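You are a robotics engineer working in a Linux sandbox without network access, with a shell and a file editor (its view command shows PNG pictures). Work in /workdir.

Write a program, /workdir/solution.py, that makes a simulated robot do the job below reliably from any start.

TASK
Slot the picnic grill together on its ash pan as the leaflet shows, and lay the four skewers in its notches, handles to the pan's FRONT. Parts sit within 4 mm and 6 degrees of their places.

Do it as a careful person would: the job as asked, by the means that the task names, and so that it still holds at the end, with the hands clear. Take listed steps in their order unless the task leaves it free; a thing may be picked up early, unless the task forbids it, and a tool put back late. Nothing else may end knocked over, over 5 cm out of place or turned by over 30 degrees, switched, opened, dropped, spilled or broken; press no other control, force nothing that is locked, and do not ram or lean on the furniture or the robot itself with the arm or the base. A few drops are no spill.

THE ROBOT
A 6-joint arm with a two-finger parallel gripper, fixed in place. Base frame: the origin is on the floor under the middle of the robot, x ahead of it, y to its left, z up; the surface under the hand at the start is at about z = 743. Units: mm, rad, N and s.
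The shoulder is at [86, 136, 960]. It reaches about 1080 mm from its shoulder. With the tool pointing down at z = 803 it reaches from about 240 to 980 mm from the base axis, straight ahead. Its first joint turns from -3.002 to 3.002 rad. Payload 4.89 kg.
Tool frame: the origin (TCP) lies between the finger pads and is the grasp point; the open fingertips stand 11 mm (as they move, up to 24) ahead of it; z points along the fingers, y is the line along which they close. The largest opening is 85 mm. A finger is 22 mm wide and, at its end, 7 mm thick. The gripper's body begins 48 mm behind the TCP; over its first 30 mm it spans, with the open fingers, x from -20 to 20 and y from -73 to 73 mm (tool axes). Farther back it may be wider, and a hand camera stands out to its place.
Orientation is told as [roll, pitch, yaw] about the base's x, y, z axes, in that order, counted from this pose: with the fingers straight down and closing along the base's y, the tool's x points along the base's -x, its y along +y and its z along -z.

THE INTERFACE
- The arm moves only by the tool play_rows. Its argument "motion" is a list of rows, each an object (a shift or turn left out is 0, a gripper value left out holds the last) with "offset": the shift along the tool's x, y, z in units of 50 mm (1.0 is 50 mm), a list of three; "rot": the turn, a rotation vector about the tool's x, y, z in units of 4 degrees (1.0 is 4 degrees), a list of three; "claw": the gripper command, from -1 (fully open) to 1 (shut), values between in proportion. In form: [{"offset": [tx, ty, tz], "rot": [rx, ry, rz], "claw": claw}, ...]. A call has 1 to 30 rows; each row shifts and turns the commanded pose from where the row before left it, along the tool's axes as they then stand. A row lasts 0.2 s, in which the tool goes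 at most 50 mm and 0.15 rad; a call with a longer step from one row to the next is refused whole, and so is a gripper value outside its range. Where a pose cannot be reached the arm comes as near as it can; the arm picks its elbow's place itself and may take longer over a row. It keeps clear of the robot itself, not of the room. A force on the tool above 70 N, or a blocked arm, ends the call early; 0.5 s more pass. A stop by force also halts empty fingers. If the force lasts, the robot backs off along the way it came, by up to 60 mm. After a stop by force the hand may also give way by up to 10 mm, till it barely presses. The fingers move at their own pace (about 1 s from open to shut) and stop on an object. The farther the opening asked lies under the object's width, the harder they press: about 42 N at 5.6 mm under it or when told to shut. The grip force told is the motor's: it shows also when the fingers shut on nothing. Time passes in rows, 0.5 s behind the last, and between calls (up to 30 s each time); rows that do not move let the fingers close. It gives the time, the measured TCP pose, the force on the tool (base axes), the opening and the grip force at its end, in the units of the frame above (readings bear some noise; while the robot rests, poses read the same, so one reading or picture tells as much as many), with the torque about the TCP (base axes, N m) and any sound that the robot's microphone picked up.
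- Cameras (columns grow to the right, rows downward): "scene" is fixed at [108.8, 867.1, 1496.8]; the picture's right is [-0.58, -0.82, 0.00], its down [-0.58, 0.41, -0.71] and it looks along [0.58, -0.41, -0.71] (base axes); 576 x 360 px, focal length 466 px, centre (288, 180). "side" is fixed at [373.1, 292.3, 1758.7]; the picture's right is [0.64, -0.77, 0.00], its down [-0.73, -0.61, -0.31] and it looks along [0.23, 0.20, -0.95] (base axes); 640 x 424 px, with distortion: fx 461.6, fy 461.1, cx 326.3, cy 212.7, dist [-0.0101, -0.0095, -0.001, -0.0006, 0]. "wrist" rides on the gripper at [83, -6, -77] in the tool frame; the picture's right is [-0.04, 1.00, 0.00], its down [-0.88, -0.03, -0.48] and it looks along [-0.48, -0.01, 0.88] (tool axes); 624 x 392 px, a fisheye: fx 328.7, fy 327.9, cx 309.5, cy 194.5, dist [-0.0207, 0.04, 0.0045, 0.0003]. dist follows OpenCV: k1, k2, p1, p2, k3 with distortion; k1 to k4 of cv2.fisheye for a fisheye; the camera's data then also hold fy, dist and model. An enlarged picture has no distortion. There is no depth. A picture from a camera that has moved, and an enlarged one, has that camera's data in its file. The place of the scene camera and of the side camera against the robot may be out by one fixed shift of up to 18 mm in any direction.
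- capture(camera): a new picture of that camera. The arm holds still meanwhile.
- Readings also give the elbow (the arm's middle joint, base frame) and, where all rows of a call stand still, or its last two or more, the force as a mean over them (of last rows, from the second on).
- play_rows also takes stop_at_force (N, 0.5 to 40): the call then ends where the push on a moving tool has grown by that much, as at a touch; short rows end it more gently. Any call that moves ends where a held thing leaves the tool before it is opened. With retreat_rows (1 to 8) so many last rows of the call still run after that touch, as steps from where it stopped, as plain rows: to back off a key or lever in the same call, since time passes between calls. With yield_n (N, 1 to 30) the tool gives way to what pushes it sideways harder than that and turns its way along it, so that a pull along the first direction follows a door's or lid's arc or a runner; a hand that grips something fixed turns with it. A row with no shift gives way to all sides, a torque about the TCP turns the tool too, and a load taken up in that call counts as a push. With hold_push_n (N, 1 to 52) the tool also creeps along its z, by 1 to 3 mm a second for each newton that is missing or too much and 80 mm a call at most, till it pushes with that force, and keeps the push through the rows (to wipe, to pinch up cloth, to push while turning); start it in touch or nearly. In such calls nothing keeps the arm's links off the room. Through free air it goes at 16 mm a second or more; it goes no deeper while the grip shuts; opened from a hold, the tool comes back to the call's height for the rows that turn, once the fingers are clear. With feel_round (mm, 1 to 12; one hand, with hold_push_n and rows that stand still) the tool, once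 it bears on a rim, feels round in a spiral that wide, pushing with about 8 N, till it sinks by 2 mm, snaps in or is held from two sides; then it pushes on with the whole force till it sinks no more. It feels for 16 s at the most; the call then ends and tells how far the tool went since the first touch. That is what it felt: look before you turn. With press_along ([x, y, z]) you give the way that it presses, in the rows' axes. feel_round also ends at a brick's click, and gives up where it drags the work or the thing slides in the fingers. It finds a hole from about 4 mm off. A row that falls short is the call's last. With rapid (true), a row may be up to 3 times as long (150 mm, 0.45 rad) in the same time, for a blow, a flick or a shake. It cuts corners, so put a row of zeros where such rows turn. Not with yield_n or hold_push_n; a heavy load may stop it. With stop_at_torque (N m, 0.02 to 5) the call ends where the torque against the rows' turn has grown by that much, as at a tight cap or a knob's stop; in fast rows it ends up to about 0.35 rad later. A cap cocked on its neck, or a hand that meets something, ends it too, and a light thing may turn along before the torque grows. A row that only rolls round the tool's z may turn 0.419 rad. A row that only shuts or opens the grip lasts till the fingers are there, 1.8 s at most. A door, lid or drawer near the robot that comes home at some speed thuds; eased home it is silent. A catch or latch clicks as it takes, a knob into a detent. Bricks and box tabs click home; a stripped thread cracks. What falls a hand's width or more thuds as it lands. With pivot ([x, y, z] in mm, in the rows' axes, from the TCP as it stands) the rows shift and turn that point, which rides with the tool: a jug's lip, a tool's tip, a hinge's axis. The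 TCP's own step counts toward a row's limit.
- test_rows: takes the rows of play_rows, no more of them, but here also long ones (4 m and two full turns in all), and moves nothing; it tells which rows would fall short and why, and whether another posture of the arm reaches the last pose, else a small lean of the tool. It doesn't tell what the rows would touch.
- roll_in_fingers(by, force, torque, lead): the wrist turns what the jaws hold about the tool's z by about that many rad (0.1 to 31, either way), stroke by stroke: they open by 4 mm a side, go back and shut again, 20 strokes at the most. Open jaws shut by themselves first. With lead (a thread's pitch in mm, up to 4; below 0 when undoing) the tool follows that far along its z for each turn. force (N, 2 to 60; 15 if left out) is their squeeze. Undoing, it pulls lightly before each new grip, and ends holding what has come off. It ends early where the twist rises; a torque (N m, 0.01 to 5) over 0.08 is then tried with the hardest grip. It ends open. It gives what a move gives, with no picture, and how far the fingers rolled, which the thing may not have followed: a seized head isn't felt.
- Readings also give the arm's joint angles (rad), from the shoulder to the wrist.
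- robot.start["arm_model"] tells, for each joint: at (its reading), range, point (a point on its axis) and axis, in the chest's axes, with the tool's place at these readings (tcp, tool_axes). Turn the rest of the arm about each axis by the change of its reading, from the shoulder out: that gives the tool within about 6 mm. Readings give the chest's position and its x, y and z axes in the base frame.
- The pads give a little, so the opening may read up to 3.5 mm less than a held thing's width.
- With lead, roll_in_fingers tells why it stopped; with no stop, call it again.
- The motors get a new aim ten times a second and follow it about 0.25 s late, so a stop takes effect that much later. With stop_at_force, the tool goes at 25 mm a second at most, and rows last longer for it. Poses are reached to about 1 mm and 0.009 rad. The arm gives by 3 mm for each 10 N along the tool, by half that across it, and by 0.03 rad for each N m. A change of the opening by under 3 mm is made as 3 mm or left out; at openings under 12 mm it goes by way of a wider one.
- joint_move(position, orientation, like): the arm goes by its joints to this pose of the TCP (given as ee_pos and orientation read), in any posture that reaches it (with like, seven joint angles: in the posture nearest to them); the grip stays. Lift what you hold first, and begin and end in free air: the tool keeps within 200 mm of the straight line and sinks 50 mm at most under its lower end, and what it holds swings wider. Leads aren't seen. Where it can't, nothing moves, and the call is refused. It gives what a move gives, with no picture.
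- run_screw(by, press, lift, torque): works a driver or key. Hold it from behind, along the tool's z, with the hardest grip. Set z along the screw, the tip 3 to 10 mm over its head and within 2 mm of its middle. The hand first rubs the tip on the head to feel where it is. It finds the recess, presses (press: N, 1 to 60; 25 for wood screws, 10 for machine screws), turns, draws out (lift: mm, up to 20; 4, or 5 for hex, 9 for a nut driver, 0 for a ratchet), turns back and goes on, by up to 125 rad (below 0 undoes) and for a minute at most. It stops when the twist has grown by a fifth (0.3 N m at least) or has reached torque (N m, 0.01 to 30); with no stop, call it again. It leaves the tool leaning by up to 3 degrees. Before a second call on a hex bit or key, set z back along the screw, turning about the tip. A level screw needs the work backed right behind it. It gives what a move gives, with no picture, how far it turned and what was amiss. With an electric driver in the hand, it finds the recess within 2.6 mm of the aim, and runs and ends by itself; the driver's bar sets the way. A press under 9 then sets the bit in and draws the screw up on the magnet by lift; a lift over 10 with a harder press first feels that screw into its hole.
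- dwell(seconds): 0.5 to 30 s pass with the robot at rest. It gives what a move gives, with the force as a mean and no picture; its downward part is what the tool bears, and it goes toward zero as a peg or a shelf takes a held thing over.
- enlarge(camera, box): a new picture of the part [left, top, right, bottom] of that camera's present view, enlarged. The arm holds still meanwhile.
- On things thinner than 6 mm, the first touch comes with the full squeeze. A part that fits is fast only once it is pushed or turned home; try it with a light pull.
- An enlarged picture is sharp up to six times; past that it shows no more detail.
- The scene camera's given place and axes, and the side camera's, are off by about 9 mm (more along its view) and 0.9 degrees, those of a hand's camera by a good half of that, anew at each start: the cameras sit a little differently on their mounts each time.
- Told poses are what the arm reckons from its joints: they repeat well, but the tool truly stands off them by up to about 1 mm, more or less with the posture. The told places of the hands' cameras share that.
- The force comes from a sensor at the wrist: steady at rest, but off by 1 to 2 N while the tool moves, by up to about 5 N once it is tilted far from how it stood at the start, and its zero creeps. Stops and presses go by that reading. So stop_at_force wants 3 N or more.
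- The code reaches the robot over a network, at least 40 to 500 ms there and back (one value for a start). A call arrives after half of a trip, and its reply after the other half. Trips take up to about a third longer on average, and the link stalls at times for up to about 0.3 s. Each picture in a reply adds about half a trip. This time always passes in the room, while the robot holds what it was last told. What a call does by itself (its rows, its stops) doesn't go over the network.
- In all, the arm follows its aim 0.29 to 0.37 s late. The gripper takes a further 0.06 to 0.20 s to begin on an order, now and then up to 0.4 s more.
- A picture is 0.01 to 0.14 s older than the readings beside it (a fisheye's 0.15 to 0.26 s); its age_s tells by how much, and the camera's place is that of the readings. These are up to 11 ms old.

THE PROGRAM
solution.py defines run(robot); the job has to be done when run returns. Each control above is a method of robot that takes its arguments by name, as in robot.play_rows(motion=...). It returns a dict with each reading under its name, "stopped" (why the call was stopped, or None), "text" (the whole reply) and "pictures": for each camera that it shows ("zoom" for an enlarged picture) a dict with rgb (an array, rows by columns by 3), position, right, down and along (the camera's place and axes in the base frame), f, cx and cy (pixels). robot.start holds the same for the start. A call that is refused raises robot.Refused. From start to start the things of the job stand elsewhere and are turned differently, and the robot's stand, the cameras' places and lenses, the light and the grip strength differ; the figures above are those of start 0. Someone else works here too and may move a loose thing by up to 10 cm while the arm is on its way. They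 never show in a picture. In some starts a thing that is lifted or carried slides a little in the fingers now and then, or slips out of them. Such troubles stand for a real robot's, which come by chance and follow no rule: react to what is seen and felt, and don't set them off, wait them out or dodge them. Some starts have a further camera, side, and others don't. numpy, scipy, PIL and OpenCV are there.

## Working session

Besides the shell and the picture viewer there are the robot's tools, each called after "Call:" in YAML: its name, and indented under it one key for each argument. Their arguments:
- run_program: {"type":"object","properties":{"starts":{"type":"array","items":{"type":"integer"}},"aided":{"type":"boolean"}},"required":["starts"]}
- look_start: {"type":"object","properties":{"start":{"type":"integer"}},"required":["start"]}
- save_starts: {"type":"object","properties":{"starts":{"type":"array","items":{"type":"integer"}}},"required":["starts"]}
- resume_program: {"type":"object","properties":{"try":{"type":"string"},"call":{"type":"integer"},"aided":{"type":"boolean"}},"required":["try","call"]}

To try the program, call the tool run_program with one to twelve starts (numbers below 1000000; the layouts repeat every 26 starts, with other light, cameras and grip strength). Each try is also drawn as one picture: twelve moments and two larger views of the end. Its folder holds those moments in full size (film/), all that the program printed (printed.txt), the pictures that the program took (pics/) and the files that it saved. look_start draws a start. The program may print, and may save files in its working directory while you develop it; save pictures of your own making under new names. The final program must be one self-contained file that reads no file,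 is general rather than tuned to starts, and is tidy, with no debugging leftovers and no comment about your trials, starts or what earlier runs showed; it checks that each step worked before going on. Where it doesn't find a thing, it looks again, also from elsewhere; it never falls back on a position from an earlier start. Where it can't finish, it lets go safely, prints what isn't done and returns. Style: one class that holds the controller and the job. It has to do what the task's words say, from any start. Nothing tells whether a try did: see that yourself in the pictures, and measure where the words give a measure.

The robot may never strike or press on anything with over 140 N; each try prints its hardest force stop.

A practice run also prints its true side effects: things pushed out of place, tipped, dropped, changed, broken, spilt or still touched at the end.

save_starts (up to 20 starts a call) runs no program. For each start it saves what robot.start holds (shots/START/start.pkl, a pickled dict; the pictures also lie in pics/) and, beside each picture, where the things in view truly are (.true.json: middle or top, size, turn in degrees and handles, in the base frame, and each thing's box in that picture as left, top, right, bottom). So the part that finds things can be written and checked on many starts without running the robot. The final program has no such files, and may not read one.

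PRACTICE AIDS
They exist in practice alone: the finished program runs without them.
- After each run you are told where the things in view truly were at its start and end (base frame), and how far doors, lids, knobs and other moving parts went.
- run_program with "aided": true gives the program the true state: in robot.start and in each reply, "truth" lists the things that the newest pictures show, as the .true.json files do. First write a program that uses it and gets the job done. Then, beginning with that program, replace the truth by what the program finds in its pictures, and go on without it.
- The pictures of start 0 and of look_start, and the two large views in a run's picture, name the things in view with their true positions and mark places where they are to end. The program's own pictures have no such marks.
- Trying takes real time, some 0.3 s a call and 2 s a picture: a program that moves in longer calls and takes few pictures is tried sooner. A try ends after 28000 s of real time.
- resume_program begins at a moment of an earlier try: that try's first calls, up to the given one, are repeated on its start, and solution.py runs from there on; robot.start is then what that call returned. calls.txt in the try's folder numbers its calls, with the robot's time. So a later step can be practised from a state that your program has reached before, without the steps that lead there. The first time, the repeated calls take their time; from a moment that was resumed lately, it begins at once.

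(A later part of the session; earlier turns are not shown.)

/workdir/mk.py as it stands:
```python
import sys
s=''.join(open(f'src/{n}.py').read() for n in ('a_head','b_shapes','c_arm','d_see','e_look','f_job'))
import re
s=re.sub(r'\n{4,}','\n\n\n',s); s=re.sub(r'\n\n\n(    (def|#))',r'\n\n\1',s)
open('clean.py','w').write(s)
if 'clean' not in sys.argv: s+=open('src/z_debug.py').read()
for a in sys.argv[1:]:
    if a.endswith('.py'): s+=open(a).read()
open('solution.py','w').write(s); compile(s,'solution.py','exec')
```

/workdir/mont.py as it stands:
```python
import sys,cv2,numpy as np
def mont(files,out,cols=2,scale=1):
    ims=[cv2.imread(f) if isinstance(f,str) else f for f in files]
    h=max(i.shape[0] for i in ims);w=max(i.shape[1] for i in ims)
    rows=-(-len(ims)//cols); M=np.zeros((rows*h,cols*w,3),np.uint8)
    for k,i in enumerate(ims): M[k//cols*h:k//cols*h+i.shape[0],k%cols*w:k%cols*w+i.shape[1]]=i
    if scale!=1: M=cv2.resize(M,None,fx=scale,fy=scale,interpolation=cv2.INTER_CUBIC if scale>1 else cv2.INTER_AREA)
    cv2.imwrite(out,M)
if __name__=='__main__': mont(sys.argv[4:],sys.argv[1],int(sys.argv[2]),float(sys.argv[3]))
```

```bash
cd /workdir && sed -n 1200,1500p clean.py
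```

```text
            if plan.thing.pose[2, 2] > 0.985 and angle(plan.pose, plan.thing.pose) > 0.02:
                self.feel(plan.pose @ plan.grip @ frame(p=off * (X + Z)))
            self.fingers(0)
            rise = (plan.pose @ plan.grip - entry)[2, 3]
            if rise > 3:
                self.feel(shifted(self.aim, (rise + 4) * Z), 15)
                self.line(self.aim)
            if 0.5 * plan.width < self.width < plan.width + 2.5:
                self.held, self.grip = plan.thing, plan.grip @ frame(p=off * (X + Z))
                return True
        self.let_go(plan.opening)
        return False

    def let_go(self, opening):
        self.held = None
        self.fingers(opening)
        self.line(self.aim @ BACK, step=10)

    def lift(self, plan):
        """Lifts the held thing clear of its place, freeing it where it is caught. Tells whether it came."""
        first, out, heavy, heading = self.aim, self.way_out(plan.thing, plan), 6.4 * self.scale ** 2, 0.0
        for _ in range(14 if plan.thing.kind is GRATE else 6):
            if plan.thing.kind in (END, SIDE) and plan.pose[2, 2] > 0.9:
                self.give_way(at(plan.pose, 12 * Z))
            top = shifted(self.aim, out * (35 - out @ (self.aim - first)[:3, 3]))
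            came = self.line(top, step=1.5, stop_at_force=float(np.clip(heavy + 0.5 + self.strain()[0, 2], 3, 30)))
            if not self.held or came and -self.strain()[0, 2] < heavy:
                return bool(self.held)
            if plan.thing.kind is GRATE and not self.over_pan(plan.pose[:3, 3]):
                away = self.away(plan.thing)
                self.line(shifted(first, away * min(14, away @ (self.tool - first)[:3, 3])), step=2)
                heading = np.clip(heading - 10 * self.ease_out(away, turn(Z * heading) @ away), -0.9, 0.9)
                plan.pose = plan.thing.pose
        self.feel(shifted(self.aim, out * (out @ (first - self.aim)[:3, 3])), 15)
        return False

    def give_way(self, foot):
        """Lets the held plate turn and shift till it no longer binds in the slot at its foot."""
        for _ in range(4):
            force, moment = self.strain()
            across = self.tool[:3, 1]
            moment += np.cross(self.tool[:3, 3] - foot, force) / 1000
            moment -= across * (across @ moment)
            if np.linalg.norm(moment) < 0.15 and abs(across @ force) < 2:
                break
            self.line(shifted(about(foot, 0.025 * moment) @ self.aim, 0.05 * across * (across @ force)))

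    def ease_out(self, away, push):
        """Pushes the held grate out from under the skewer rails, bearing on it so that the board stays behind.

        Only one finger lies against its tab meanwhile. The other stands clear, as the grate may jump as it comes free.
        Gives the angle by which it has turned, as it does when the push is out of line with the rail that holds it.
        """
        grate, self.held, rest = self.held, None, self.aim
        self.fingers(24)
        self.line(shifted(rest, 9 * away), step=2)
        self.fit(grate, [self.shoot(self.points(grate))], slack=ON_TABLE)
        start, before = self.tool, grate.pose
        for seconds in [0.5] * 5 + [10] * 20:
            lack = np.clip(0.25 * (self.strain(seconds)[0] - 33 * Z + 14 * push * (seconds > 1)), -4, 4)
            onward = shifted(self.aim, push * (push @ lack) + Z * lack)
            if push @ (self.tool - start)[:3, 3] > 15 or not self.line(onward, step=1):
                break
        self.line(shifted(self.tool, 4 * Z), step=2)
        grate.pose = shifted(before, (self.tool - start)[:3, 3] * FLAT)
        self.fit(grate, [self.shoot(self.points(grate))], slack=ON_TABLE)
        self.line(grate.pose @ inv(before) @ rest, step=2)
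        self.fingers(0)
        self.held = grate if self.width > 2 else None
        return twist(grate.pose @ inv(before))[2]

    def bring(self, plan):
        """Carries the held thing to just above its goal, minding where the grill is and how the grip has slid."""
        rise = RISE[plan.thing.kind] * Z
        if not self.travel(shifted(plan.goal, rise + 20 * Z) @ self.grip):
            return False
        if self.over_pan(plan.goal[:3, 3]):
            if plan.thing.kind is not GRATE and not self.grill_stands([self.shoot(self.points(self.pan))]):
                before = self.pan.pose
                self.inspect(None)
                plan.goal = self.pan.pose @ inv(before) @ plan.goal
            if self.held:
                self.check_grip()
        above, self.aim = shifted(plan.goal, rise) @ self.grip, self.tool
        near = angle(above, self.tool) < 0.2 and np.linalg.norm((above - self.tool)[:2, 3]) < 25
        if not (self.held and (self.feel(above) if near else self.travel(above))):
            return False
        self.aim = self.tool
        return self.line(above)

    def put(self, plan):
        """Lowers the held thing onto its goal, with a circling if it catches. Tells whether it got down."""
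        depth = RISE[plan.thing.kind] + (0 if plan.thing.kind is SKEWER else 5)
        for circling in (0, 1.5, 2.5, 1.5, 2.5):
            if self.held and self.bring(plan):
                above = self.aim
                self.play([shifted(above, turn(Z * down) @ X * min(circling, max(0, depth - down - 7) / 4) - down * Z)
                           for down in [*range(0, depth, 1 if circling else 5), depth, depth]], stop_at_force=8)
                short = (self.tool - plan.goal @ self.grip)[2, 3]
                if self.held and short < (7 if self.over_pan(plan.goal[:3, 3]) else 25):
                    return True
                self.feel(above, 15)
        return False

    def move(self, plan):
        """Brings a thing to its goal; one that won't go in is put back."""
        taken = self.held or self.take(plan)
        if not (taken and self.lift(plan)):
            self.tried.append(plan.pose @ plan.grip)
        elif not self.put(plan) and self.held:
            self.tried.append(plan.pose @ plan.grip)
            self.travel(shifted(plan.pose, 35 * self.way_out(plan.thing, plan)) @ self.grip)
            self.feel(plan.pose @ self.grip)
        if taken:
            if not self.held:
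                self.forget(plan.thing)
            self.let_go(release(plan))

    def drag(self, plan):
        """Slides a lying plate to its goal under the fingertips."""
        self.fingers(0)
        self.tried.append(plan.goal)
        if self.travel(plan.pose @ plan.grip @ BACK):
            self.feel(plan.pose @ plan.grip @ frame(p=10 * Z), 6)
            if np.linalg.norm((self.tool - plan.pose @ plan.grip)[:3, 3]) < 11:
                self.line(shifted(self.aim, (plan.goal - plan.pose)[:3, 3]), step=5, hold_push_n=8)
            self.aim = self.tool
            self.let_go(0)
            self.forget(plan.thing)
            self.last_seen[plan.thing.kind] += (plan.goal - plan.pose)[:3, 3] * 0.7

    def make_room(self):
        """Lays aside the skewers that the finished grill would leave hard to take."""
        nearest = sorted(self.known(SKEWER), key=lambda skewer: np.linalg.norm((skewer.pose - self.pan.pose)[:3, 3]))
        plates = [Thing(kind=kind, pose=seat) for kind in (END, SIDE) for seat in self.seats(kind)]
        for skewer in nearest[:2]:
            for _ in range(4):
                present, goals = self.things, [(0, seat) for seat in self.seats(SKEWER)]
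                now = self.effort(skewer, goals)
                self.things = present + plates
                later, self.things = self.effort(skewer, goals), present
                if later < now + 1.2 or skewer not in self.things or not self.locate(skewer):
                    break
                plan = self.plan(skewer, self.open_goals(skewer, self.bare, self.known(SKEWER)))
                if plan:
                    self.move(plan)

    def draw_rack(self, plate):
        """Draws the rack a little nearer by a plate that stands in it. One that proves to stand free is taken away."""
        plan = self.locate(plate) and self.plan(plate, self.goals(plate))
        toward = plate.pose[:3, 1] * FLAT * np.sign(plate.pose[:3, 1] @ (self.shoulder - plate.pose[:3, 3]))
        self.drawn += 15
        if plan and self.take(plan):
            self.line(shifted(self.aim, 7 * toward), step=1, stop_at_force=25)
            if self.strain()[0] @ toward > -3.5:
                self.move(plan)
                return
            self.line(shifted(self.aim, 8 * toward), step=1, stop_at_force=20)
            self.let_go(plan.opening)
            self.review_rack()

    # ------------------------------------------------------------------ the job

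    def seats(self, kind):
        return [self.pan.pose @ frame(seat[:3, :3], self.scale * seat[:3, 3]) for seat in SEATS[kind]]

    def sits(self, thing, seat):
        """Whether a thing sits in this seat. A skewer that lies only just well enough is laid once more."""
        leeway = 2.8 if thing.kind is SKEWER and thing.tries < 2 else 3.5
        off = np.linalg.norm((thing.pose - seat)[:3, 3] * (1, 1, 0.6))
        return off < leeway and any(angle(thing.pose @ twin, seat) < leeway / 60 for twin in thing.kind.twins)

    def free_seats(self, kind):
        return [seat for seat in self.seats(kind) if not any(self.sits(thing, seat) for thing in self.known(kind))]

    def loose(self, kind):
        return [thing for thing in self.known(kind) if not any(self.sits(thing, seat) for seat in self.seats(kind))]

    def open_goals(self, thing, places, others, cost=0):
        """The places that none of the others lies across, as goals for a thing; the first are the cheapest."""
        clouds = [self.points(other, other.kind.cloud) for other in others if other is not thing]
        return [(cost + rank / len(places), place @ twin) for rank, place in enumerate(places)
                if all(self.gap(cloud, Thing(kind=thing.kind, pose=place)).min() > 8 for cloud in clouds)
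                for twin in thing.kind.twins if twin[2, 2] > 0]

    def props(self, kind, slopes):
        """Places where a plate can lie on the rack, its foot against one pair of blocks and its top raised by the next.

        Each is given as the poses, at these slopes, from which it settles there.
        """
        run = 43 if kind is END else 15
        for rack, y, side in product(self.known(RACK), (0, 65, -65), (1, -1)):
            ahead = rack.pose[:3, 0 if kind is END else 1] * side
            flat = np.stack([np.cross(Z, ahead), -Z, -ahead], 1)
            if ahead[0] > -0.5:
                feet = [self.points(rack, (0, y, max(12, 35 - (2 * run + 5) * np.tan(slope)))) for slope in slopes]
                yield [frame(flat @ turn(X * slope), foot + self.scale * run * ahead)
                       for slope, foot in zip(slopes, feet)]

    def slides(self, thing, goals):
        """Where a lying plate can be slid to, each place with the effort of getting it from there to a goal."""
        pose, places = thing.pose, []
        inner = self.points(thing, 0.88 * thing.kind.cloud[::7] + 0.12 * thing.kind.middle) + 4 * Z
        front = min(other.pose[0, 3] for other in [self.pan] + self.known(RACK)) - 135
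        for heading in np.arange(12) * np.pi / 6:
            way = turn(Z * heading) @ unit(pose[:3, 0] * FLAT)
            for far in range(2, 136, 2):
                thing.pose = shifted(pose, far * way)
                if any(self.gap(inner + far * way, other).min() < 0 for other in self.things if other is not thing):
                    break
                if far in (24, 70, 134) and inner[:, 0].mean() + far * way[0] > front:
                    places.append((far / 60 + 10 * self.failures(thing.pose) + self.effort(thing, goals), thing.pose))
        thing.pose = pose
        return places

    def goals(self, thing):
        """Where a loose thing may go: to a free seat, or else to a place where it can be gripped anew.

        A skewer that stands on its blade's edge may be tipped where it is, so that it comes to lie flat.
        """
        kind, pose, plates = thing.kind, thing.pose, self.known(END) + self.known(SIDE)
        seats = self.open_goals(thing, self.free_seats(kind), self.known(kind))
        stops = [(8, seat @ HALF_TURN) for _, seat in seats if kind is END]
        if kind is SKEWER:
            stops = self.open_goals(thing, self.bare, self.known(SKEWER), 8)
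            if abs(lean(pose)) > 0.9:
                stops.append((thing.tries / 2, shifted(pose @ frame(turn(-0.6 * np.sign(lean(pose)) * X)), -1.5 * Z)))
        elif kind in (END, SIDE) and pose[2, 2] < 0.95:
            for prop in self.props(kind, (0.25, 0.05, -0.15) if kind is END else (0.55, 0.4)):
                thing.pose, places = prop[0], [place @ face for place in prop for face in (frame(), HALF_TURN)]
                stops += self.open_goals(thing, places, plates, 4 + self.effort(thing, seats))
            thing.pose = pose
            places = [place @ self.upside_down(kind) for place, in self.props(kind, [0.58])]
            stops += self.open_goals(thing, places, plates, 16)
        return seats + stops

    def fetch(self, kind):
        """Makes one attempt at bringing a loose thing of this kind to a free seat, or nearer to it.

        Of two end plates in the rack's slots the farther goes first, as the other serves to draw it into reach.
        """
        if self.missing(kind):
            self.search([kind], self.last_seen[kind], 2 if self.loose(kind) else 12)
        if kind in (END, SIDE) and any(plate.pose[2, 2] < 0.95 for plate in self.loose(kind)):
            self.review_rack()
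        self.vain_searches = 0 if self.loose(kind) or not self.missing(kind) else self.vain_searches + 1
        if self.vain_searches > 2:
            raise RuntimeError(f"{self.missing(kind)} {kind.name}(s) can't be found")
        if not self.loose(kind):
            return
        racked = [plate for plate in self.loose(kind) if kind is END and plate.pose[2, 2] > 0.998 and plate.tries < 6
                  and not self.over_pan(plate.pose[:3, 3])]
        if len(racked) == 2 or len(self.loose(kind)) == 1:
            thing = max(self.loose(kind), key=lambda plate: np.linalg.norm(plate.pose[:3, 3] - self.shoulder))
        else:
            thing = min(self.loose(kind), key=lambda each: min(30, self.effort(each, self.goals(each))) + each.tries)
        thing.tries += 1
        if not (self.locate(thing) and thing in self.loose(kind)):
            return
        goals = self.goals(thing)
        plan, slide = self.plan(thing, goals), None
        cost = plan.cost if plan else 99
        handles = [plate for plate in racked if thing in racked and plate is not thing and plate in self.things]
        if kind in (END, SIDE) and abs(thing.pose[2, 1]) > 0.8 and cost > 12.5:
            slide = self.plan(thing, self.slides(thing, goals), self.presses(thing))
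        if slide and slide.cost < cost - 1:
            self.drag(slide)
        elif handles and cost > 5 and self.drawn < (30 if thing.tries < 4 else 45):
            self.draw_rack(handles[0])
        elif plan:
            self.move(plan)

    def job(self):
        """Takes the leaflet's steps in order, each until the pictures show it done."""
        steps = list(SEATS)
        try:
            self.survey()
            self.make_room()
            for kind in SEATS:
                for _ in range(COUNT[kind] + 12):
                    if self.free_seats(kind):
                        self.fetch(kind)
                        self.inspect(kind)
                if self.free_seats(kind):
                    raise RuntimeError(f"{len(self.free_seats(kind))} {kind.name}(s) couldn't be seated")
                steps.remove(kind)
            print("The grill is built and the four skewers lie in its notches.")
        except (RuntimeError, ValueError, LookupError, self.robot.Refused) as trouble:
            if self.held:
                self.feel(shifted(self.tool, (self.table - self.points(self.held)[:, 2].min()) * Z))
                self.let_go(30)
            print(f"Not done: {', '.join(kind.name for kind in steps)}; {trouble}.")


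def run(robot):
    Grill(robot).job()
```

```bash
cd /workdir && python3 mk.py clean && cmp solution.py clean.py && cp -r src src_ctx10a && cp clean.py final_v2.py && ls runs | sed 's/.*start//' | sort -n | uniq | tr '\n' ' ' && grep -n "truth\|open(\|pickle\|print(" solution.py
```

```text
0 1 2 3 4 5 6 7 8 9 10 11 12 13 14 15 16 17 18 19 20 21 22 23 24 25 26 27 29 30 33 38 40 43 45 49 50 51 53 55 57 58 59 60 61 62 63 64 67 68 72 73 74 75 77 81 85 208 209 210 211 212 213 214 215 216 217 218 219 220 221 222 223 224 225 226 227 228 229 230 231 232 233 234 235 236 237 238 239 240 241 242 243 244 245 246 247 248 249 250 251 252 253 254 255 256 257 258 259 260 261 262 263 264 265 266 282 285 286 290 308 311 312 313 314 315 316 317 318 319 320 321 322 323 324 325 326 334 336 337 338 339 364 365 391 1486:            print("The grill is built and the four skewers lie in its notches.")
1491:            print(f"Not done: {', '.join(kind.name for kind in steps)}; {trouble}.")
```

Call:
run_program:
  starts: [327,328,329,330,331,332,333,335]
  aided: false

```text
start 327: the program ran to its end; ended at 1138 s after 424 calls; force stops 0; side effects: none; picture: runs/054_start327/film.png
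truly, at the start (base frame, mm): steel ash pan middle [698.0, 257.0, 764.0], turned -96.0 degrees; black end plate middle [676.0, 686.0, 817.0], turned -7.0 degrees; red side plate middle [659.0, 553.0, 791.0], turned 173.0 degrees; black end plate middle [667.0, 618.0, 817.0], turned -7.0 degrees; red side plate middle [650.0, 485.0, 791.0], turned 173.0 degrees; fire grate middle [648.0, -135.0, 770.0], turned 178.0 degrees; flat skewer middle [643.0, 64.0, 770.0], turned -101.0 degrees; flat skewer middle [654.0, 25.0, 770.0], turned -92.0 degrees; flat skewer middle [637.0, -10.0, 770.0], turned -96.0 degrees; flat skewer middle [652.0, -46.0, 770.0], turned -92.0 degrees
truly, at the end (base frame, mm): steel ash pan middle [698.0, 257.0, 764.0], turned -96.0 degrees; black end plate middle [709.0, 360.0, 812.0], turned -6.0 degrees; red side plate middle [627.0, 264.0, 839.0], turned 84.0 degrees; black end plate middle [686.0, 153.0, 812.0], turned 174.0 degrees; red side plate middle [769.0, 249.0, 839.0], turned -96.0 degrees; fire grate middle [698.0, 256.0, 823.0], turned 84.0 degrees; flat skewer middle [677.0, 284.0, 867.0], turned -96.0 degrees; flat skewer middle [673.0, 234.0, 867.0], turned -97.0 degrees; flat skewer middle [666.0, 185.0, 867.0], turned -96.0 degrees; flat skewer middle [683.0, 335.0, 867.0], turned -96.0 degrees; picnic grill leaflet middle [999.0, 228.0, 877.0], turned -96.0 degrees; plate rack middle [664.0, 590.0, 762.0], turned -97.0 degrees
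The grill is built and the four skewers lie in its notches.

start 328: the program ran to its end; ended at 878 s after 340 calls; force stops 0; side effects: none; picture: runs/054_start328/film.png
truly, at the start (base frame, mm): steel ash pan middle [669.0, 235.0, 759.0], turned -85.0 degrees; black end plate middle [671.0, 638.0, 811.0], turned 2.0 degrees; red side plate middle [688.0, 508.0, 786.0], turned 160.0 degrees; black end plate middle [672.0, 575.0, 811.0], turned -178.0 degrees; red side plate middle [677.0, 440.0, 786.0], turned -178.0 degrees; fire grate middle [629.0, -176.0, 764.0], turned -176.0 degrees; flat skewer middle [615.0, 21.0, 764.0], turned -86.0 degrees; flat skewer middle [607.0, -6.0, 764.0], turned -85.0 degrees; flat skewer middle [635.0, -41.0, 764.0], turned -83.0 degrees; flat skewer middle [623.0, -86.0, 764.0], turned -86.0 degrees; skewer board middle [624.0, -103.0, 751.0], turned -86.0 degrees
truly, at the end (base frame, mm): steel ash pan middle [669.0, 235.0, 759.0], turned -85.0 degrees; black end plate middle [660.0, 336.0, 806.0], turned 5.0 degrees; red side plate middle [599.0, 229.0, 832.0], turned -85.0 degrees; black end plate middle [678.0, 134.0, 806.0], turned -175.0 degrees; red side plate middle [738.0, 241.0, 832.0], turned -85.0 degrees; fire grate middle [669.0, 235.0, 816.0], turned 95.0 degrees; flat skewer middle [653.0, 159.0, 860.0], turned -85.0 degrees; flat skewer middle [648.0, 209.0, 860.0], turned -85.0 degrees; flat skewer middle [639.0, 308.0, 860.0], turned -85.0 degrees; flat skewer middle [644.0, 258.0, 860.0], turned -85.0 degrees; picnic grill leaflet middle [973.0, 209.0, 873.0], turned -100.0 degrees; plate rack middle [674.0, 543.0, 757.0], turned -88.0 degrees
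The grill is built and the four skewers lie in its notches.

start 329: the program ran to its end; ended at 1100 s after 376 calls; force stops 0; side effects: none; picture: runs/054_start329/film.png
truly, at the start (base frame, mm): steel ash pan middle [579.0, 332.0, 756.0], turned -79.0 degrees; black end plate middle [537.0, 760.0, 810.0], turned 5.0 degrees; red side plate middle [568.0, 602.0, 784.0], turned -180.0 degrees; black end plate middle [544.0, 690.0, 810.0], turned 5.0 degrees; red side plate middle [557.0, 554.0, 784.0], turned -175.0 degrees; fire grate middle [664.0, -52.0, 762.0], turned -167.0 degrees; flat skewer middle [623.0, 132.0, 761.0], turned -77.0 degrees; flat skewer middle [631.0, 99.0, 761.0], turned -77.0 degrees; flat skewer middle [667.0, 81.0, 761.0], turned 105.0 degrees; flat skewer middle [641.0, 45.0, 761.0], turned -74.0 degrees
truly, at the end (base frame, mm): steel ash pan middle [579.0, 332.0, 756.0], turned -79.0 degrees; black end plate middle [559.0, 436.0, 805.0], turned 11.0 degrees; red side plate middle [507.0, 319.0, 832.0], turned 101.0 degrees; black end plate middle [599.0, 228.0, 805.0], turned -169.0 degrees; red side plate middle [651.0, 346.0, 832.0], turned -79.0 degrees; fire grate middle [579.0, 332.0, 816.0], turned 101.0 degrees; flat skewer middle [543.0, 404.0, 861.0], turned -80.0 degrees; flat skewer middle [561.0, 303.0, 861.0], turned -79.0 degrees; flat skewer middle [572.0, 251.0, 861.0], turned -79.0 degrees; flat skewer middle [552.0, 353.0, 861.0], turned -80.0 degrees; plate rack middle [547.0, 661.0, 754.0], turned -85.0 degrees; picnic grill leaflet middle [927.0, 371.0, 869.0], turned -91.0 degrees
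The grill is built and the four skewers lie in its notches.

start 330: the program ran to its end; ended at 1712 s after 631 calls; force stops 0; side effects: none; picture: runs/054_start330/film.png
truly, at the start (base frame, mm): steel ash pan middle [536.0, 358.0, 759.0], turned -82.0 degrees; black end plate middle [559.0, 780.0, 811.0], turned 7.0 degrees; red side plate middle [574.0, 650.0, 786.0], turned -173.0 degrees; black end plate middle [566.0, 714.0, 811.0], turned 7.0 degrees; red side plate middle [582.0, 584.0, 786.0], turned -173.0 degrees; fire grate middle [568.0, -7.0, 764.0], turned 179.0 degrees; flat skewer middle [577.0, 196.0, 763.0], turned -104.0 degrees; flat skewer middle [572.0, 148.0, 763.0], turned -91.0 degrees; flat skewer middle [577.0, 112.0, 763.0], turned -91.0 degrees; flat skewer middle [570.0, 80.0, 763.0], turned -91.0 degrees; skewer board middle [570.0, 64.0, 751.0], turned -91.0 degrees
truly, at the end (base frame, mm): steel ash pan middle [536.0, 358.0, 759.0], turned -82.0 degrees; black end plate middle [523.0, 458.0, 806.0], turned 8.0 degrees; red side plate middle [467.0, 348.0, 832.0], turned 98.0 degrees; black end plate middle [550.0, 258.0, 806.0], turned -172.0 degrees; red side plate middle [606.0, 367.0, 832.0], turned 98.0 degrees; fire grate middle [536.0, 357.0, 816.0], turned 98.0 degrees; flat skewer middle [530.0, -94.0, 746.0], turned -91.0 degrees; flat skewer middle [505.0, 427.0, 860.0], turned -82.0 degrees; flat skewer middle [510.0, 378.0, 860.0], turned -82.0 degrees; flat skewer middle [517.0, 330.0, 860.0], turned -82.0 degrees; plate rack middle [570.0, 685.0, 758.0], turned -83.0 degrees; picnic grill leaflet middle [889.0, 424.0, 873.0], turned -97.0 degrees; skewer board middle [571.0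, 64.0, 751.0], turned -91.0 degrees
Not done: skewer; 1 skewer(s) couldn't be seated.

start 331: the program ran to its end; ended at 880 s after 364 calls; force stops 0; side effects: none; picture: runs/054_start331/film.png
truly, at the start (base frame, mm): steel ash pan middle [551.0, 200.0, 767.0], turned -92.0 degrees; black end plate middle [545.0, 599.0, 817.0], turned 0.0 degrees; red side plate middle [546.0, 473.0, 792.0], turned -179.0 degrees; black end plate middle [545.0, 535.0, 817.0], turned 0.0 degrees; red side plate middle [546.0, 408.0, 792.0], turned -165.0 degrees; fire grate middle [555.0, -183.0, 773.0], turned -177.0 degrees; flat skewer middle [622.0, 25.0, 776.0], turned 101.0 degrees; flat skewer middle [546.0, -21.0, 774.0], turned -87.0 degrees; flat skewer middle [537.0, -52.0, 774.0], turned -86.0 degrees; flat skewer middle [550.0, -93.0, 774.0], turned -87.0 degrees; plate rack middle [545.0, 508.0, 765.0], turned -90.0 degrees
truly, at the end (base frame, mm): steel ash pan middle [550.0, 199.0, 767.0], turned -92.0 degrees; black end plate middle [554.0, 297.0, 812.0], turned -2.0 degrees; red side plate middle [483.0, 203.0, 837.0], turned 88.0 degrees; black end plate middle [546.0, 102.0, 812.0], turned 178.0 degrees; red side plate middle [618.0, 197.0, 837.0], turned 88.0 degrees; fire grate middle [549.0, 198.0, 822.0], turned 87.0 degrees; flat skewer middle [528.0, 224.0, 864.0], turned -93.0 degrees; flat skewer middle [525.0, 128.0, 864.0], turned -92.0 degrees; flat skewer middle [527.0, 176.0, 864.0], turned -92.0 degrees; flat skewer middle [532.0, 271.0, 864.0], turned -92.0 degrees; plate rack middle [545.0, 507.0, 765.0], turned -89.0 degrees; picnic grill leaflet middle [914.0, 162.0, 881.0], turned -89.0 degrees
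The grill is built and the four skewers lie in its notches.

start 332: the program ran to its end; ended at 977 s after 345 calls; force stops 0; side effects: none; picture: runs/054_start332/film.png
truly, at the start (base frame, mm): steel ash pan middle [622.0, 383.0, 750.0], turned -80.0 degrees; black end plate middle [555.0, 768.0, 801.0], turned 8.0 degrees; red side plate middle [566.0, 659.0, 776.0], turned -167.0 degrees; black end plate middle [564.0, 707.0, 801.0], turned -172.0 degrees; red side plate middle [577.0, 597.0, 776.0], turned -167.0 degrees; fire grate middle [629.0, -8.0, 755.0], turned -174.0 degrees; flat skewer middle [607.0, 191.0, 754.0], turned -84.0 degrees; flat skewer middle [611.0, 155.0, 754.0], turned -84.0 degrees; flat skewer middle [615.0, 119.0, 754.0], turned -84.0 degrees; flat skewer middle [619.0, 83.0, 754.0], turned -84.0 degrees; plate rack middle [568.0, 676.0, 748.0], turned -82.0 degrees
truly, at the end (base frame, mm): steel ash pan middle [622.0, 383.0, 750.0], turned -80.0 degrees; black end plate middle [606.0, 481.0, 796.0], turned 10.0 degrees; red side plate middle [554.0, 372.0, 821.0], turned 100.0 degrees; black end plate middle [639.0, 285.0, 796.0], turned -170.0 degrees; red side plate middle [690.0, 395.0, 821.0], turned -80.0 degrees; fire grate middle [622.0, 383.0, 806.0], turned 100.0 degrees; flat skewer middle [587.0, 450.0, 849.0], turned -80.0 degrees; flat skewer middle [597.0, 403.0, 849.0], turned -80.0 degrees; flat skewer middle [603.0, 355.0, 849.0], turned -80.0 degrees; flat skewer middle [612.0, 307.0, 849.0], turned -80.0 degrees; picnic grill leaflet middle [923.0, 354.0, 864.0], turned -96.0 degrees; plate rack middle [568.0, 675.0, 748.0], turned -82.0 degrees; skewer board middle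 [620.0, 66.0, 742.0], turned -84.0 degrees
The grill is built and the four skewers lie in its notches.

start 333: the program ran to its end; ended at 868 s after 357 calls; force stops 0; side effects: none; picture: runs/054_start333/film.png
truly, at the start (base frame, mm): steel ash pan middle [746.0, 179.0, 752.0], turned -93.0 degrees; black end plate middle [791.0, 573.0, 804.0], turned -1.0 degrees; red side plate middle [799.0, 447.0, 779.0], turned 15.0 degrees; black end plate middle [801.0, 508.0, 803.0], turned -178.0 degrees; red side plate middle [772.0, 395.0, 779.0], turned 179.0 degrees; fire grate middle [712.0, -210.0, 758.0], turned 178.0 degrees; flat skewer middle [725.0, 0.0, 757.0], turned -91.0 degrees; flat skewer middle [717.0, -31.0, 757.0], turned -87.0 degrees; flat skewer middle [703.0, -80.0, 757.0], turned -93.0 degrees; flat skewer middle [723.0, -109.0, 757.0], turned -91.0 degrees
truly, at the end (base frame, mm): steel ash pan middle [746.0, 179.0, 752.0], turned -93.0 degrees; black end plate middle [750.0, 278.0, 799.0], turned -3.0 degrees; red side plate middle [814.0, 175.0, 824.0], turned 87.0 degrees; black end plate middle [741.0, 80.0, 799.0], turned 177.0 degrees; red side plate middle [677.0, 182.0, 824.0], turned -93.0 degrees; fire grate middle [745.0, 180.0, 809.0], turned 88.0 degrees; flat skewer middle [725.0, 204.0, 851.0], turned -92.0 degrees; flat skewer middle [727.0, 252.0, 851.0], turned -93.0 degrees; flat skewer middle [720.0, 108.0, 851.0], turned -93.0 degrees; flat skewer middle [722.0, 157.0, 851.0], turned -93.0 degrees; plate rack middle [790.0, 480.0, 751.0], turned -91.0 degrees; picnic grill leaflet middle [1108.0, 174.0, 867.0], turned -115.0 degrees; skewer board middle [722.0, -126.0, 745.0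], turned -91.0 degrees
truly, parts that move: brown carton back wall turns from 90 (shut) to 0 (open) degrees: 178 at the start, 178 to 178 on the way, 178 at the end; brown carton back bottom flap turns from 90 (shut) to 0 (open) degrees: 0 at the start, 0 to 0 on the way, 0 at the end
The grill is built and the four skewers lie in its notches.

start 335: the program ran to its end; ended at 820 s after 349 calls; force stops 0; side effects: none; picture: runs/054_start335/film.png
truly, at the start (base frame, mm): steel ash pan middle [550.0, 216.0, 758.0], turned -90.0 degrees; black end plate middle [576.0, 631.0, 807.0], turned -11.0 degrees; red side plate middle [553.0, 510.0, 783.0], turned 169.0 degrees; black end plate middle [564.0, 569.0, 807.0], turned -11.0 degrees; red side plate middle [541.0, 448.0, 783.0], turned 169.0 degrees; fire grate middle [572.0, -147.0, 763.0], turned -175.0 degrees; flat skewer middle [543.0, 45.0, 760.0], turned -77.0 degrees; flat skewer middle [558.0, 4.0, 763.0], turned -85.0 degrees; flat skewer middle [561.0, -30.0, 763.0], turned -85.0 degrees; flat skewer middle [564.0, -63.0, 763.0], turned -86.0 degrees; skewer board middle [566.0, -78.0, 751.0], turned -85.0 degrees; picnic grill leaflet middle [887.0, 241.0, 873.0], turned -91.0 degrees; plate rack middle [559.0, 543.0, 756.0], turned -101.0 degrees
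truly, at the end (base frame, mm): steel ash pan middle [550.0, 216.0, 758.0], turned -90.0 degrees; black end plate middle [551.0, 311.0, 802.0], turned 0.0 degrees; red side plate middle [485.0, 217.0, 826.0], turned -90.0 degrees; black end plate middle [550.0, 121.0, 802.0], turned 180.0 degrees; red side plate middle [616.0, 216.0, 826.0], turned -90.0 degrees; fire grate middle [551.0, 216.0, 812.0], turned -90.0 degrees; flat skewer middle [529.0, 240.0, 852.0], turned -90.0 degrees; flat skewer middle [529.0, 286.0, 852.0], turned -91.0 degrees; flat skewer middle [529.0, 147.0, 852.0], turned -90.0 degrees; flat skewer middle [530.0, 193.0, 852.0], turned -90.0 degrees; picnic grill leaflet middle [887.0, 241.0, 873.0], turned -91.0 degrees; plate rack middle [559.0, 544.0, 756.0], turned -101.0 degrees; skewer board middle [566.0, -78.0, 751.0], turned -85.0 degrees
The grill is built and the four skewers lie in its notches.
```

```bash
cd /workdir && ls runs/054_start330 && cat runs/054_start330/printed.txt | head && wc -l runs/054_start330/calls.txt && cut -c1-200 runs/054_start330/calls.txt | sed -n '380,470p'; cat mkr.py; cat zm.py
```

```text
calls.txt
film
film.png
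pics
printed.txt
solution.py
Not done: skewer; 1 skewer(s) couldn't be seated.
631 runs/054_start330/calls.txt
380 1082.3 s enlarge
381 1087.4 s play_rows
382 1087.6 s enlarge
383 1088.0 s enlarge
384 1093.5 s play_rows
385 1095.6 s play_rows
386 1097.0 s play_rows
387 1099.7 s play_rows
388 1101.4 s play_rows
389 1103.7 s play_rows
390 1106.4 s play_rows
391 1108.5 s play_rows
392 1108.7 s enlarge
393 1111.7 s play_rows
394 1111.9 s enlarge
395 1116.4 s play_rows
396 1116.6 s enlarge
397 1121.7 s play_rows
398 1121.9 s enlarge
399 1124.3 s play_rows
400 1127.2 s play_rows
401 1132.3 s play_rows
402 1135.8 s play_rows
403 1137.3 s play_rows
404 1138.5 s dwell
405 1140.2 s play_rows
406 1141.4 s dwell
407 1147.3 s play_rows
408 1148.6 s dwell
409 1153.9 s play_rows
410 1160.8 s play_rows
411 1165.3 s play_rows
412 1165.5 s enlarge
413 1165.9 s enlarge
414 1166.3 s enlarge
415 1174.0 s play_rows
416 1177.1 s play_rows
417 1177.3 s enlarge
418 1177.8 s enlarge
419 1185.5 s play_rows
420 1188.7 s play_rows
421 1190.7 s play_rows
422 1192.0 s play_rows
423 1194.8 s play_rows
424 1196.0 s play_rows
425 1198.4 s play_rows
426 1201.0 s play_rows
427 1203.0 s play_rows
428 1203.2 s enlarge
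429 1206.5 s play_rows
430 1206.7 s enlarge
431 1212.1 s play_rows
432 1212.4 s enlarge
433 1216.7 s play_rows
434 1216.9 s enlarge
435 1219.6 s play_rows
436 1222.5 s play_rows
437 1228.0 s play_rows
438 1231.3 s play_rows
439 1232.6 s play_rows
440 1233.8 s dwell
441 1235.1 s play_rows
442 1236.6 s play_rows
443 1238.9 s play_rows
444 1243.8 s play_rows
445 1247.1 s play_rows
446 1249.2 s play_rows
447 1249.5 s enlarge
448 1252.7 s play_rows
449 1253.0 s enlarge
450 1258.5 s play_rows
451 1258.8 s enlarge
452 1263.1 s play_rows
453 1263.3 s enlarge
454 1265.7 s play_rows
455 1268.6 s play_rows
456 1273.9 s play_rows
457 1277.3 s play_rows
458 1278.6 s play_rows
459 1279.8 s dwell
460 1281.5 s play_rows
461 1283.8 s play_rows
462 1286.2 s play_rows
463 1291.0 s play_rows
464 1294.3 s play_rows
465 1296.2 s play_rows
466 1296.4 s enlarge
467 1299.7 s play_rows
468 1299.9 s enlarge
469 1305.4 s play_rows
470 1305.6 s enlarge
# resume practice: python3 mkr.py run view fetches
import sys,os
run,view,n=sys.argv[1:4]
open('x_resume.py','w').write(f'''

def _survey(g):
    KINDS={{k.name:k for k in (PAN,END,SIDE,GRATE,SKEWER,RACK)}}
    d=pickle.load(open('/workdir/runs/{run}/v{int(view):03d}.pkl','rb'))
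    keep={{k:getattr(g,k) for k in ('tool','aim','width','elbow','wrench','opening')}}
    vars(g).update(d['state']); vars(g).update(keep)
    g.things=[Thing(kind=KINDS[k],pose=p,tries=0) for k,p,h in d['things']]; g.pan=g.known(PAN)[0]; g.rack=(g.known(RACK)+[None])[0]
    for k in SEATS:
        if g.known(k): g.last_seen[k]=g.known(k)[-1].pose[:3,3]
Grill.survey=_survey; Grill.make_room=lambda g:None
_run=run
def run(robot):
    d=pickle.load(open('/workdir/shots/{run.split("start")[1]}/start.pkl','rb'))
    r=robot.dwell(seconds=0.5)
    class R:
        start={{**d,**r,'pictures':d['pictures']}}; Refused=robot.Refused
        def __getattr__(s,n): return getattr(robot,n)
    _run(R())
_fetch=Grill.fetch
def fetch(g,kind):
    STATE.depth+=1
    if STATE.depth>{n}: raise RuntimeError('enough')
    _fetch(g,kind)
Grill.fetch=fetch
def _rel(g,r,*a):
    T=[t for c in g.lenses for t in g.robot.enlarge(camera=c,box=[0,0,*g.lenses[c]['rgb'].shape[1::-1]])['truth']]
    return str({{t['name']:(t['centre'],t['yaw']) for t in T if 'board' in t['name'] or 'grate' in t['name']}})

''')
os.system('python3 mk.py x_resume.py')
# montage of a run's enlarged pictures: run, first call, last call
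import sys,glob,cv2
from mont import mont
d='runs/'+sys.argv[1]; F=sorted(glob.glob(d+'/pics/*zoom.png'),key=lambda f:int(f.split('/')[-1].split('_')[0])); C=[l.split() for l in open(d+'/calls.txt') if 'enlarge' in l]
ims=[]
for f,c in zip(F,C):
    if int(sys.argv[2])<=int(c[0])<=int(sys.argv[3]):
        i=cv2.imread(f); s=min(300/i.shape[1],220/i.shape[0]); i=cv2.resize(i,None,fx=s,fy=s,interpolation=cv2.INTER_AREA)
        cv2.putText(i,c[0],(3,15),0,0.5,(0,255,255),2); ims.append(i)
mont(ims,'pics/a.png',5)
```

View /workdir/runs/054_start330/film.png

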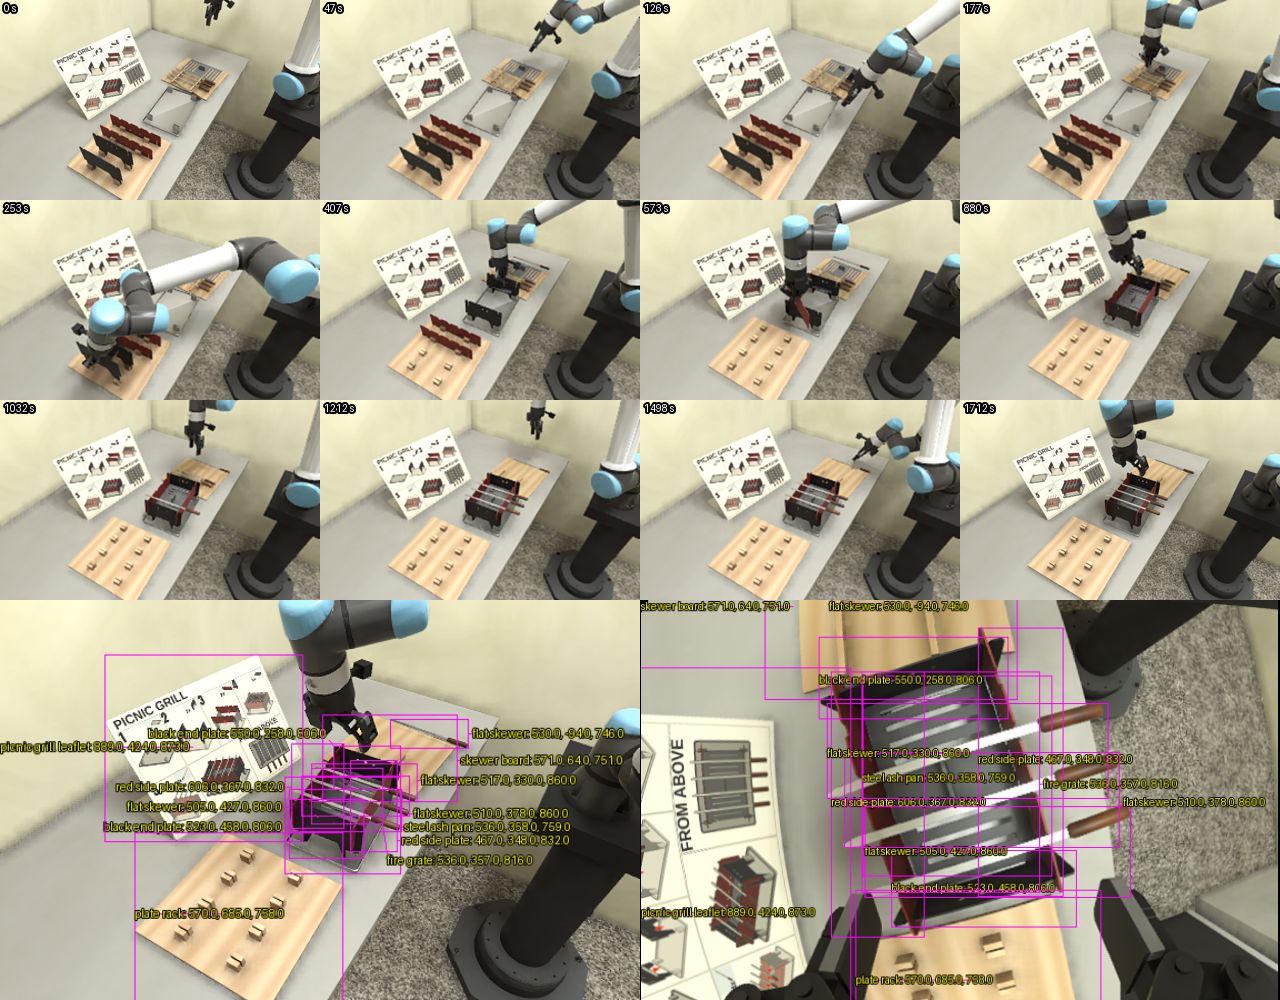

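```bash
cd /workdir && python3 zm.py 054_start330 428 500 && sed -n '470,631p' runs/054_start330/calls.txt | awk '{printf "%s:%s ", $1, substr($4,1,1)}'
```

```text
470:e 471:p 472:e 473:p 474:p 475:p 476:p 477:p 478:d 479:p 480:p 481:p 482:p 483:p 484:p 485:e 486:p 487:e 488:p 489:e 490:p 491:e 492:p 493:p 494:p 495:p 496:p 497:p 498:e 499:p 500:e 501:p 502:e 503:p 504:e 505:p 506:p 507:p 508:p 509:p 510:d 511:p 512:p 513:p 514:p 515:p 516:p 517:e 518:p 519:e 520:p 521:e 522:p 523:e 524:p 525:p 526:p 527:p 528:p 529:d 530:p 531:p 532:p 533:p 534:p 535:p 536:e 537:p 538:e 539:p 540:e 541:p 542:e 543:p 544:p 545:p 546:p 547:p 548:d 549:p 550:p 551:p 552:p 553:p 554:p 555:p 556:e 557:p 558:e 559:p 560:e 561:p 562:e 563:p 564:p 565:p 566:p 567:p 568:d 569:p 570:p 571:p 572:p 573:p 574:p 575:e 576:p 577:e 578:p 579:e 580:p 581:e 582:p 583:p 584:p 585:p 586:p 587:d 588:p 589:p 590:p 591:p 592:p 593:p 594:e 595:p 596:e 597:p 598:e 599:p 600:e 601:p 602:p 603:p 604:p 605:p 606:p 607:e 608:p 609:e 610:p 611:e 612:p 613:e 614:p 615:p 616:p 617:p 618:p 619:d 620:p 621:d 622:p 623:d 624:p 625:p 626:p 627:p 628:p 629:e 630:p 631:e 
```

View /workdir/pics/a.png

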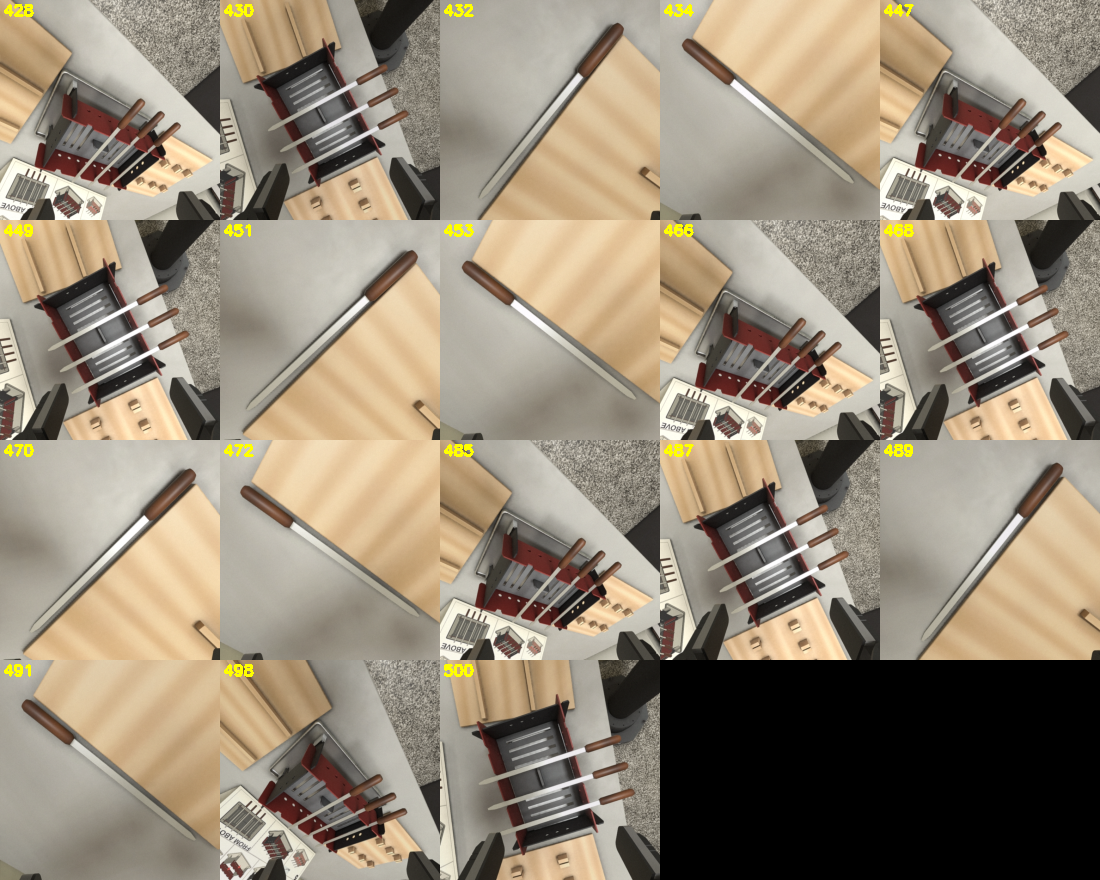

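```bash
cd /workdir && python3 zm.py 054_start330 40 110 && ls runs/054_start330/film; grep -n "take skewer\|take flat" runs/053_start338/log.txt runs/053_start364/log.txt | cut -c1-220
```

```text
00_0s.png
01_47s.png
02_126s.png
03_177s.png
04_253s.png
05_407s.png
06_573s.png
07_880s.png
08_1032s.png
09_1212s.png
10_1498s.png
11_1712s.png
runs/053_start338/log.txt:108:2057#590 take skewer False cost 1.3 G[-89 0 19] z[0.00 0.00 -1.00] lean -0.00 to -0.00 goal -0.00 open 28 spare 302 off[0.9 0.7 -60.5] w28.0 g0.1 F[0.6 0.5 -1.0] 
runs/053_start338/log.txt:115:2147#621 take skewer True cost 2.8 G[-21 0 15] z[0.00 0.00 -1.00] lean -0.20 to -0.20 goal 0.00 open 16 spare 271 off[-0.1 -0.3 -0.2] w8.5 g31.3 F[-0.1 0.8 0.2] 
runs/053_start338/log.txt:122:2227#654 take skewer True cost 1.9 G[-89 0 18] z[0.00 0.00 -1.00] lean -0.41 to -0.41 goal 0.00 open 20 spare 325 off[0.3 1.8 -0.7] w14.5 g30.5 F[-0.3 0.2 -0.6] 
runs/053_start338/log.txt:130:2304#686 take skewer True cost 0.3 G[-89 -2 15] z[0.00 0.16 -0.99] lean -0.29 to -0.29 goal 0.00 open 28 spare 275 off[2.2 0.7 -0.2] w14.5 g31.5 F[0.3 0.4 -0.6] 
runs/053_start338/log.txt:139:2395#722 take skewer False cost 3.3 G[-89 0 19] z[0.00 0.00 -1.00] lean -0.00 to -0.00 goal 0.00 open 28 spare 303 off[0.3 -1.5 -60.1] w28.0 g0.0 F[-0.9 0.7 -1.4] 
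runs/053_start338/log.txt:146:2433#739 take skewer True cost 3.6 G[-104 4 22] z[0.56 -0.13 -0.81] lean 0.00 to 0.00 goal 0.00 open 28 spare 186 off[-0.1 -2.6 -2.0] w14.5 g31.0 F[-0.3 0.8 1.2] 
runs/053_start364/log.txt:106:1970#565 take skewer False cost 1.3 G[-89 0 19] z[0.00 0.00 -1.00] lean -0.00 to -0.00 goal 0.00 open 28 spare 305 off[-0.9 -0.7 -61.5] w27.9 g0.1 F[0.2 0.0 -0.1] 
runs/053_start364/log.txt:111:2039#588 take skewer True cost 1.7 G[-89 -2 15] z[0.00 0.16 -0.99] lean 0.00 to 0.00 goal 0.00 open 20 spare 208 off[-0.6 -0.2 0.3] w14.3 g31.5 F[1.0 -0.1 -0.0] 
runs/053_start364/log.txt:118:2124#621 take skewer True cost 2.9 G[-89 -2 14] z[0.00 0.16 -0.99] lean -0.27 to -0.27 goal 0.00 open 20 spare 333 off[0.2 1.8 -1.2] w14.3 g32.0 F[0.1 -0.6 -0.2] 
runs/053_start364/log.txt:126:2204#653 take skewer True cost 0.2 G[-89 -2 14] z[0.00 0.16 -0.99] lean -0.24 to -0.24 goal 0.00 open 28 spare 301 off[-0.6 1.4 -0.4] w14.3 g31.9 F[-0.2 0.3 -0.3] 
runs/053_start364/log.txt:135:2283#685 take skewer True cost 2.4 G[-103 0 20] z[0.56 0.00 -0.83] lean 0.00 to 0.00 goal 0.00 open 28 spare 171 off[-0.3 0.3 -7.1] w14.1 g31.6 F[0.3 -0.5 0.2] 
```

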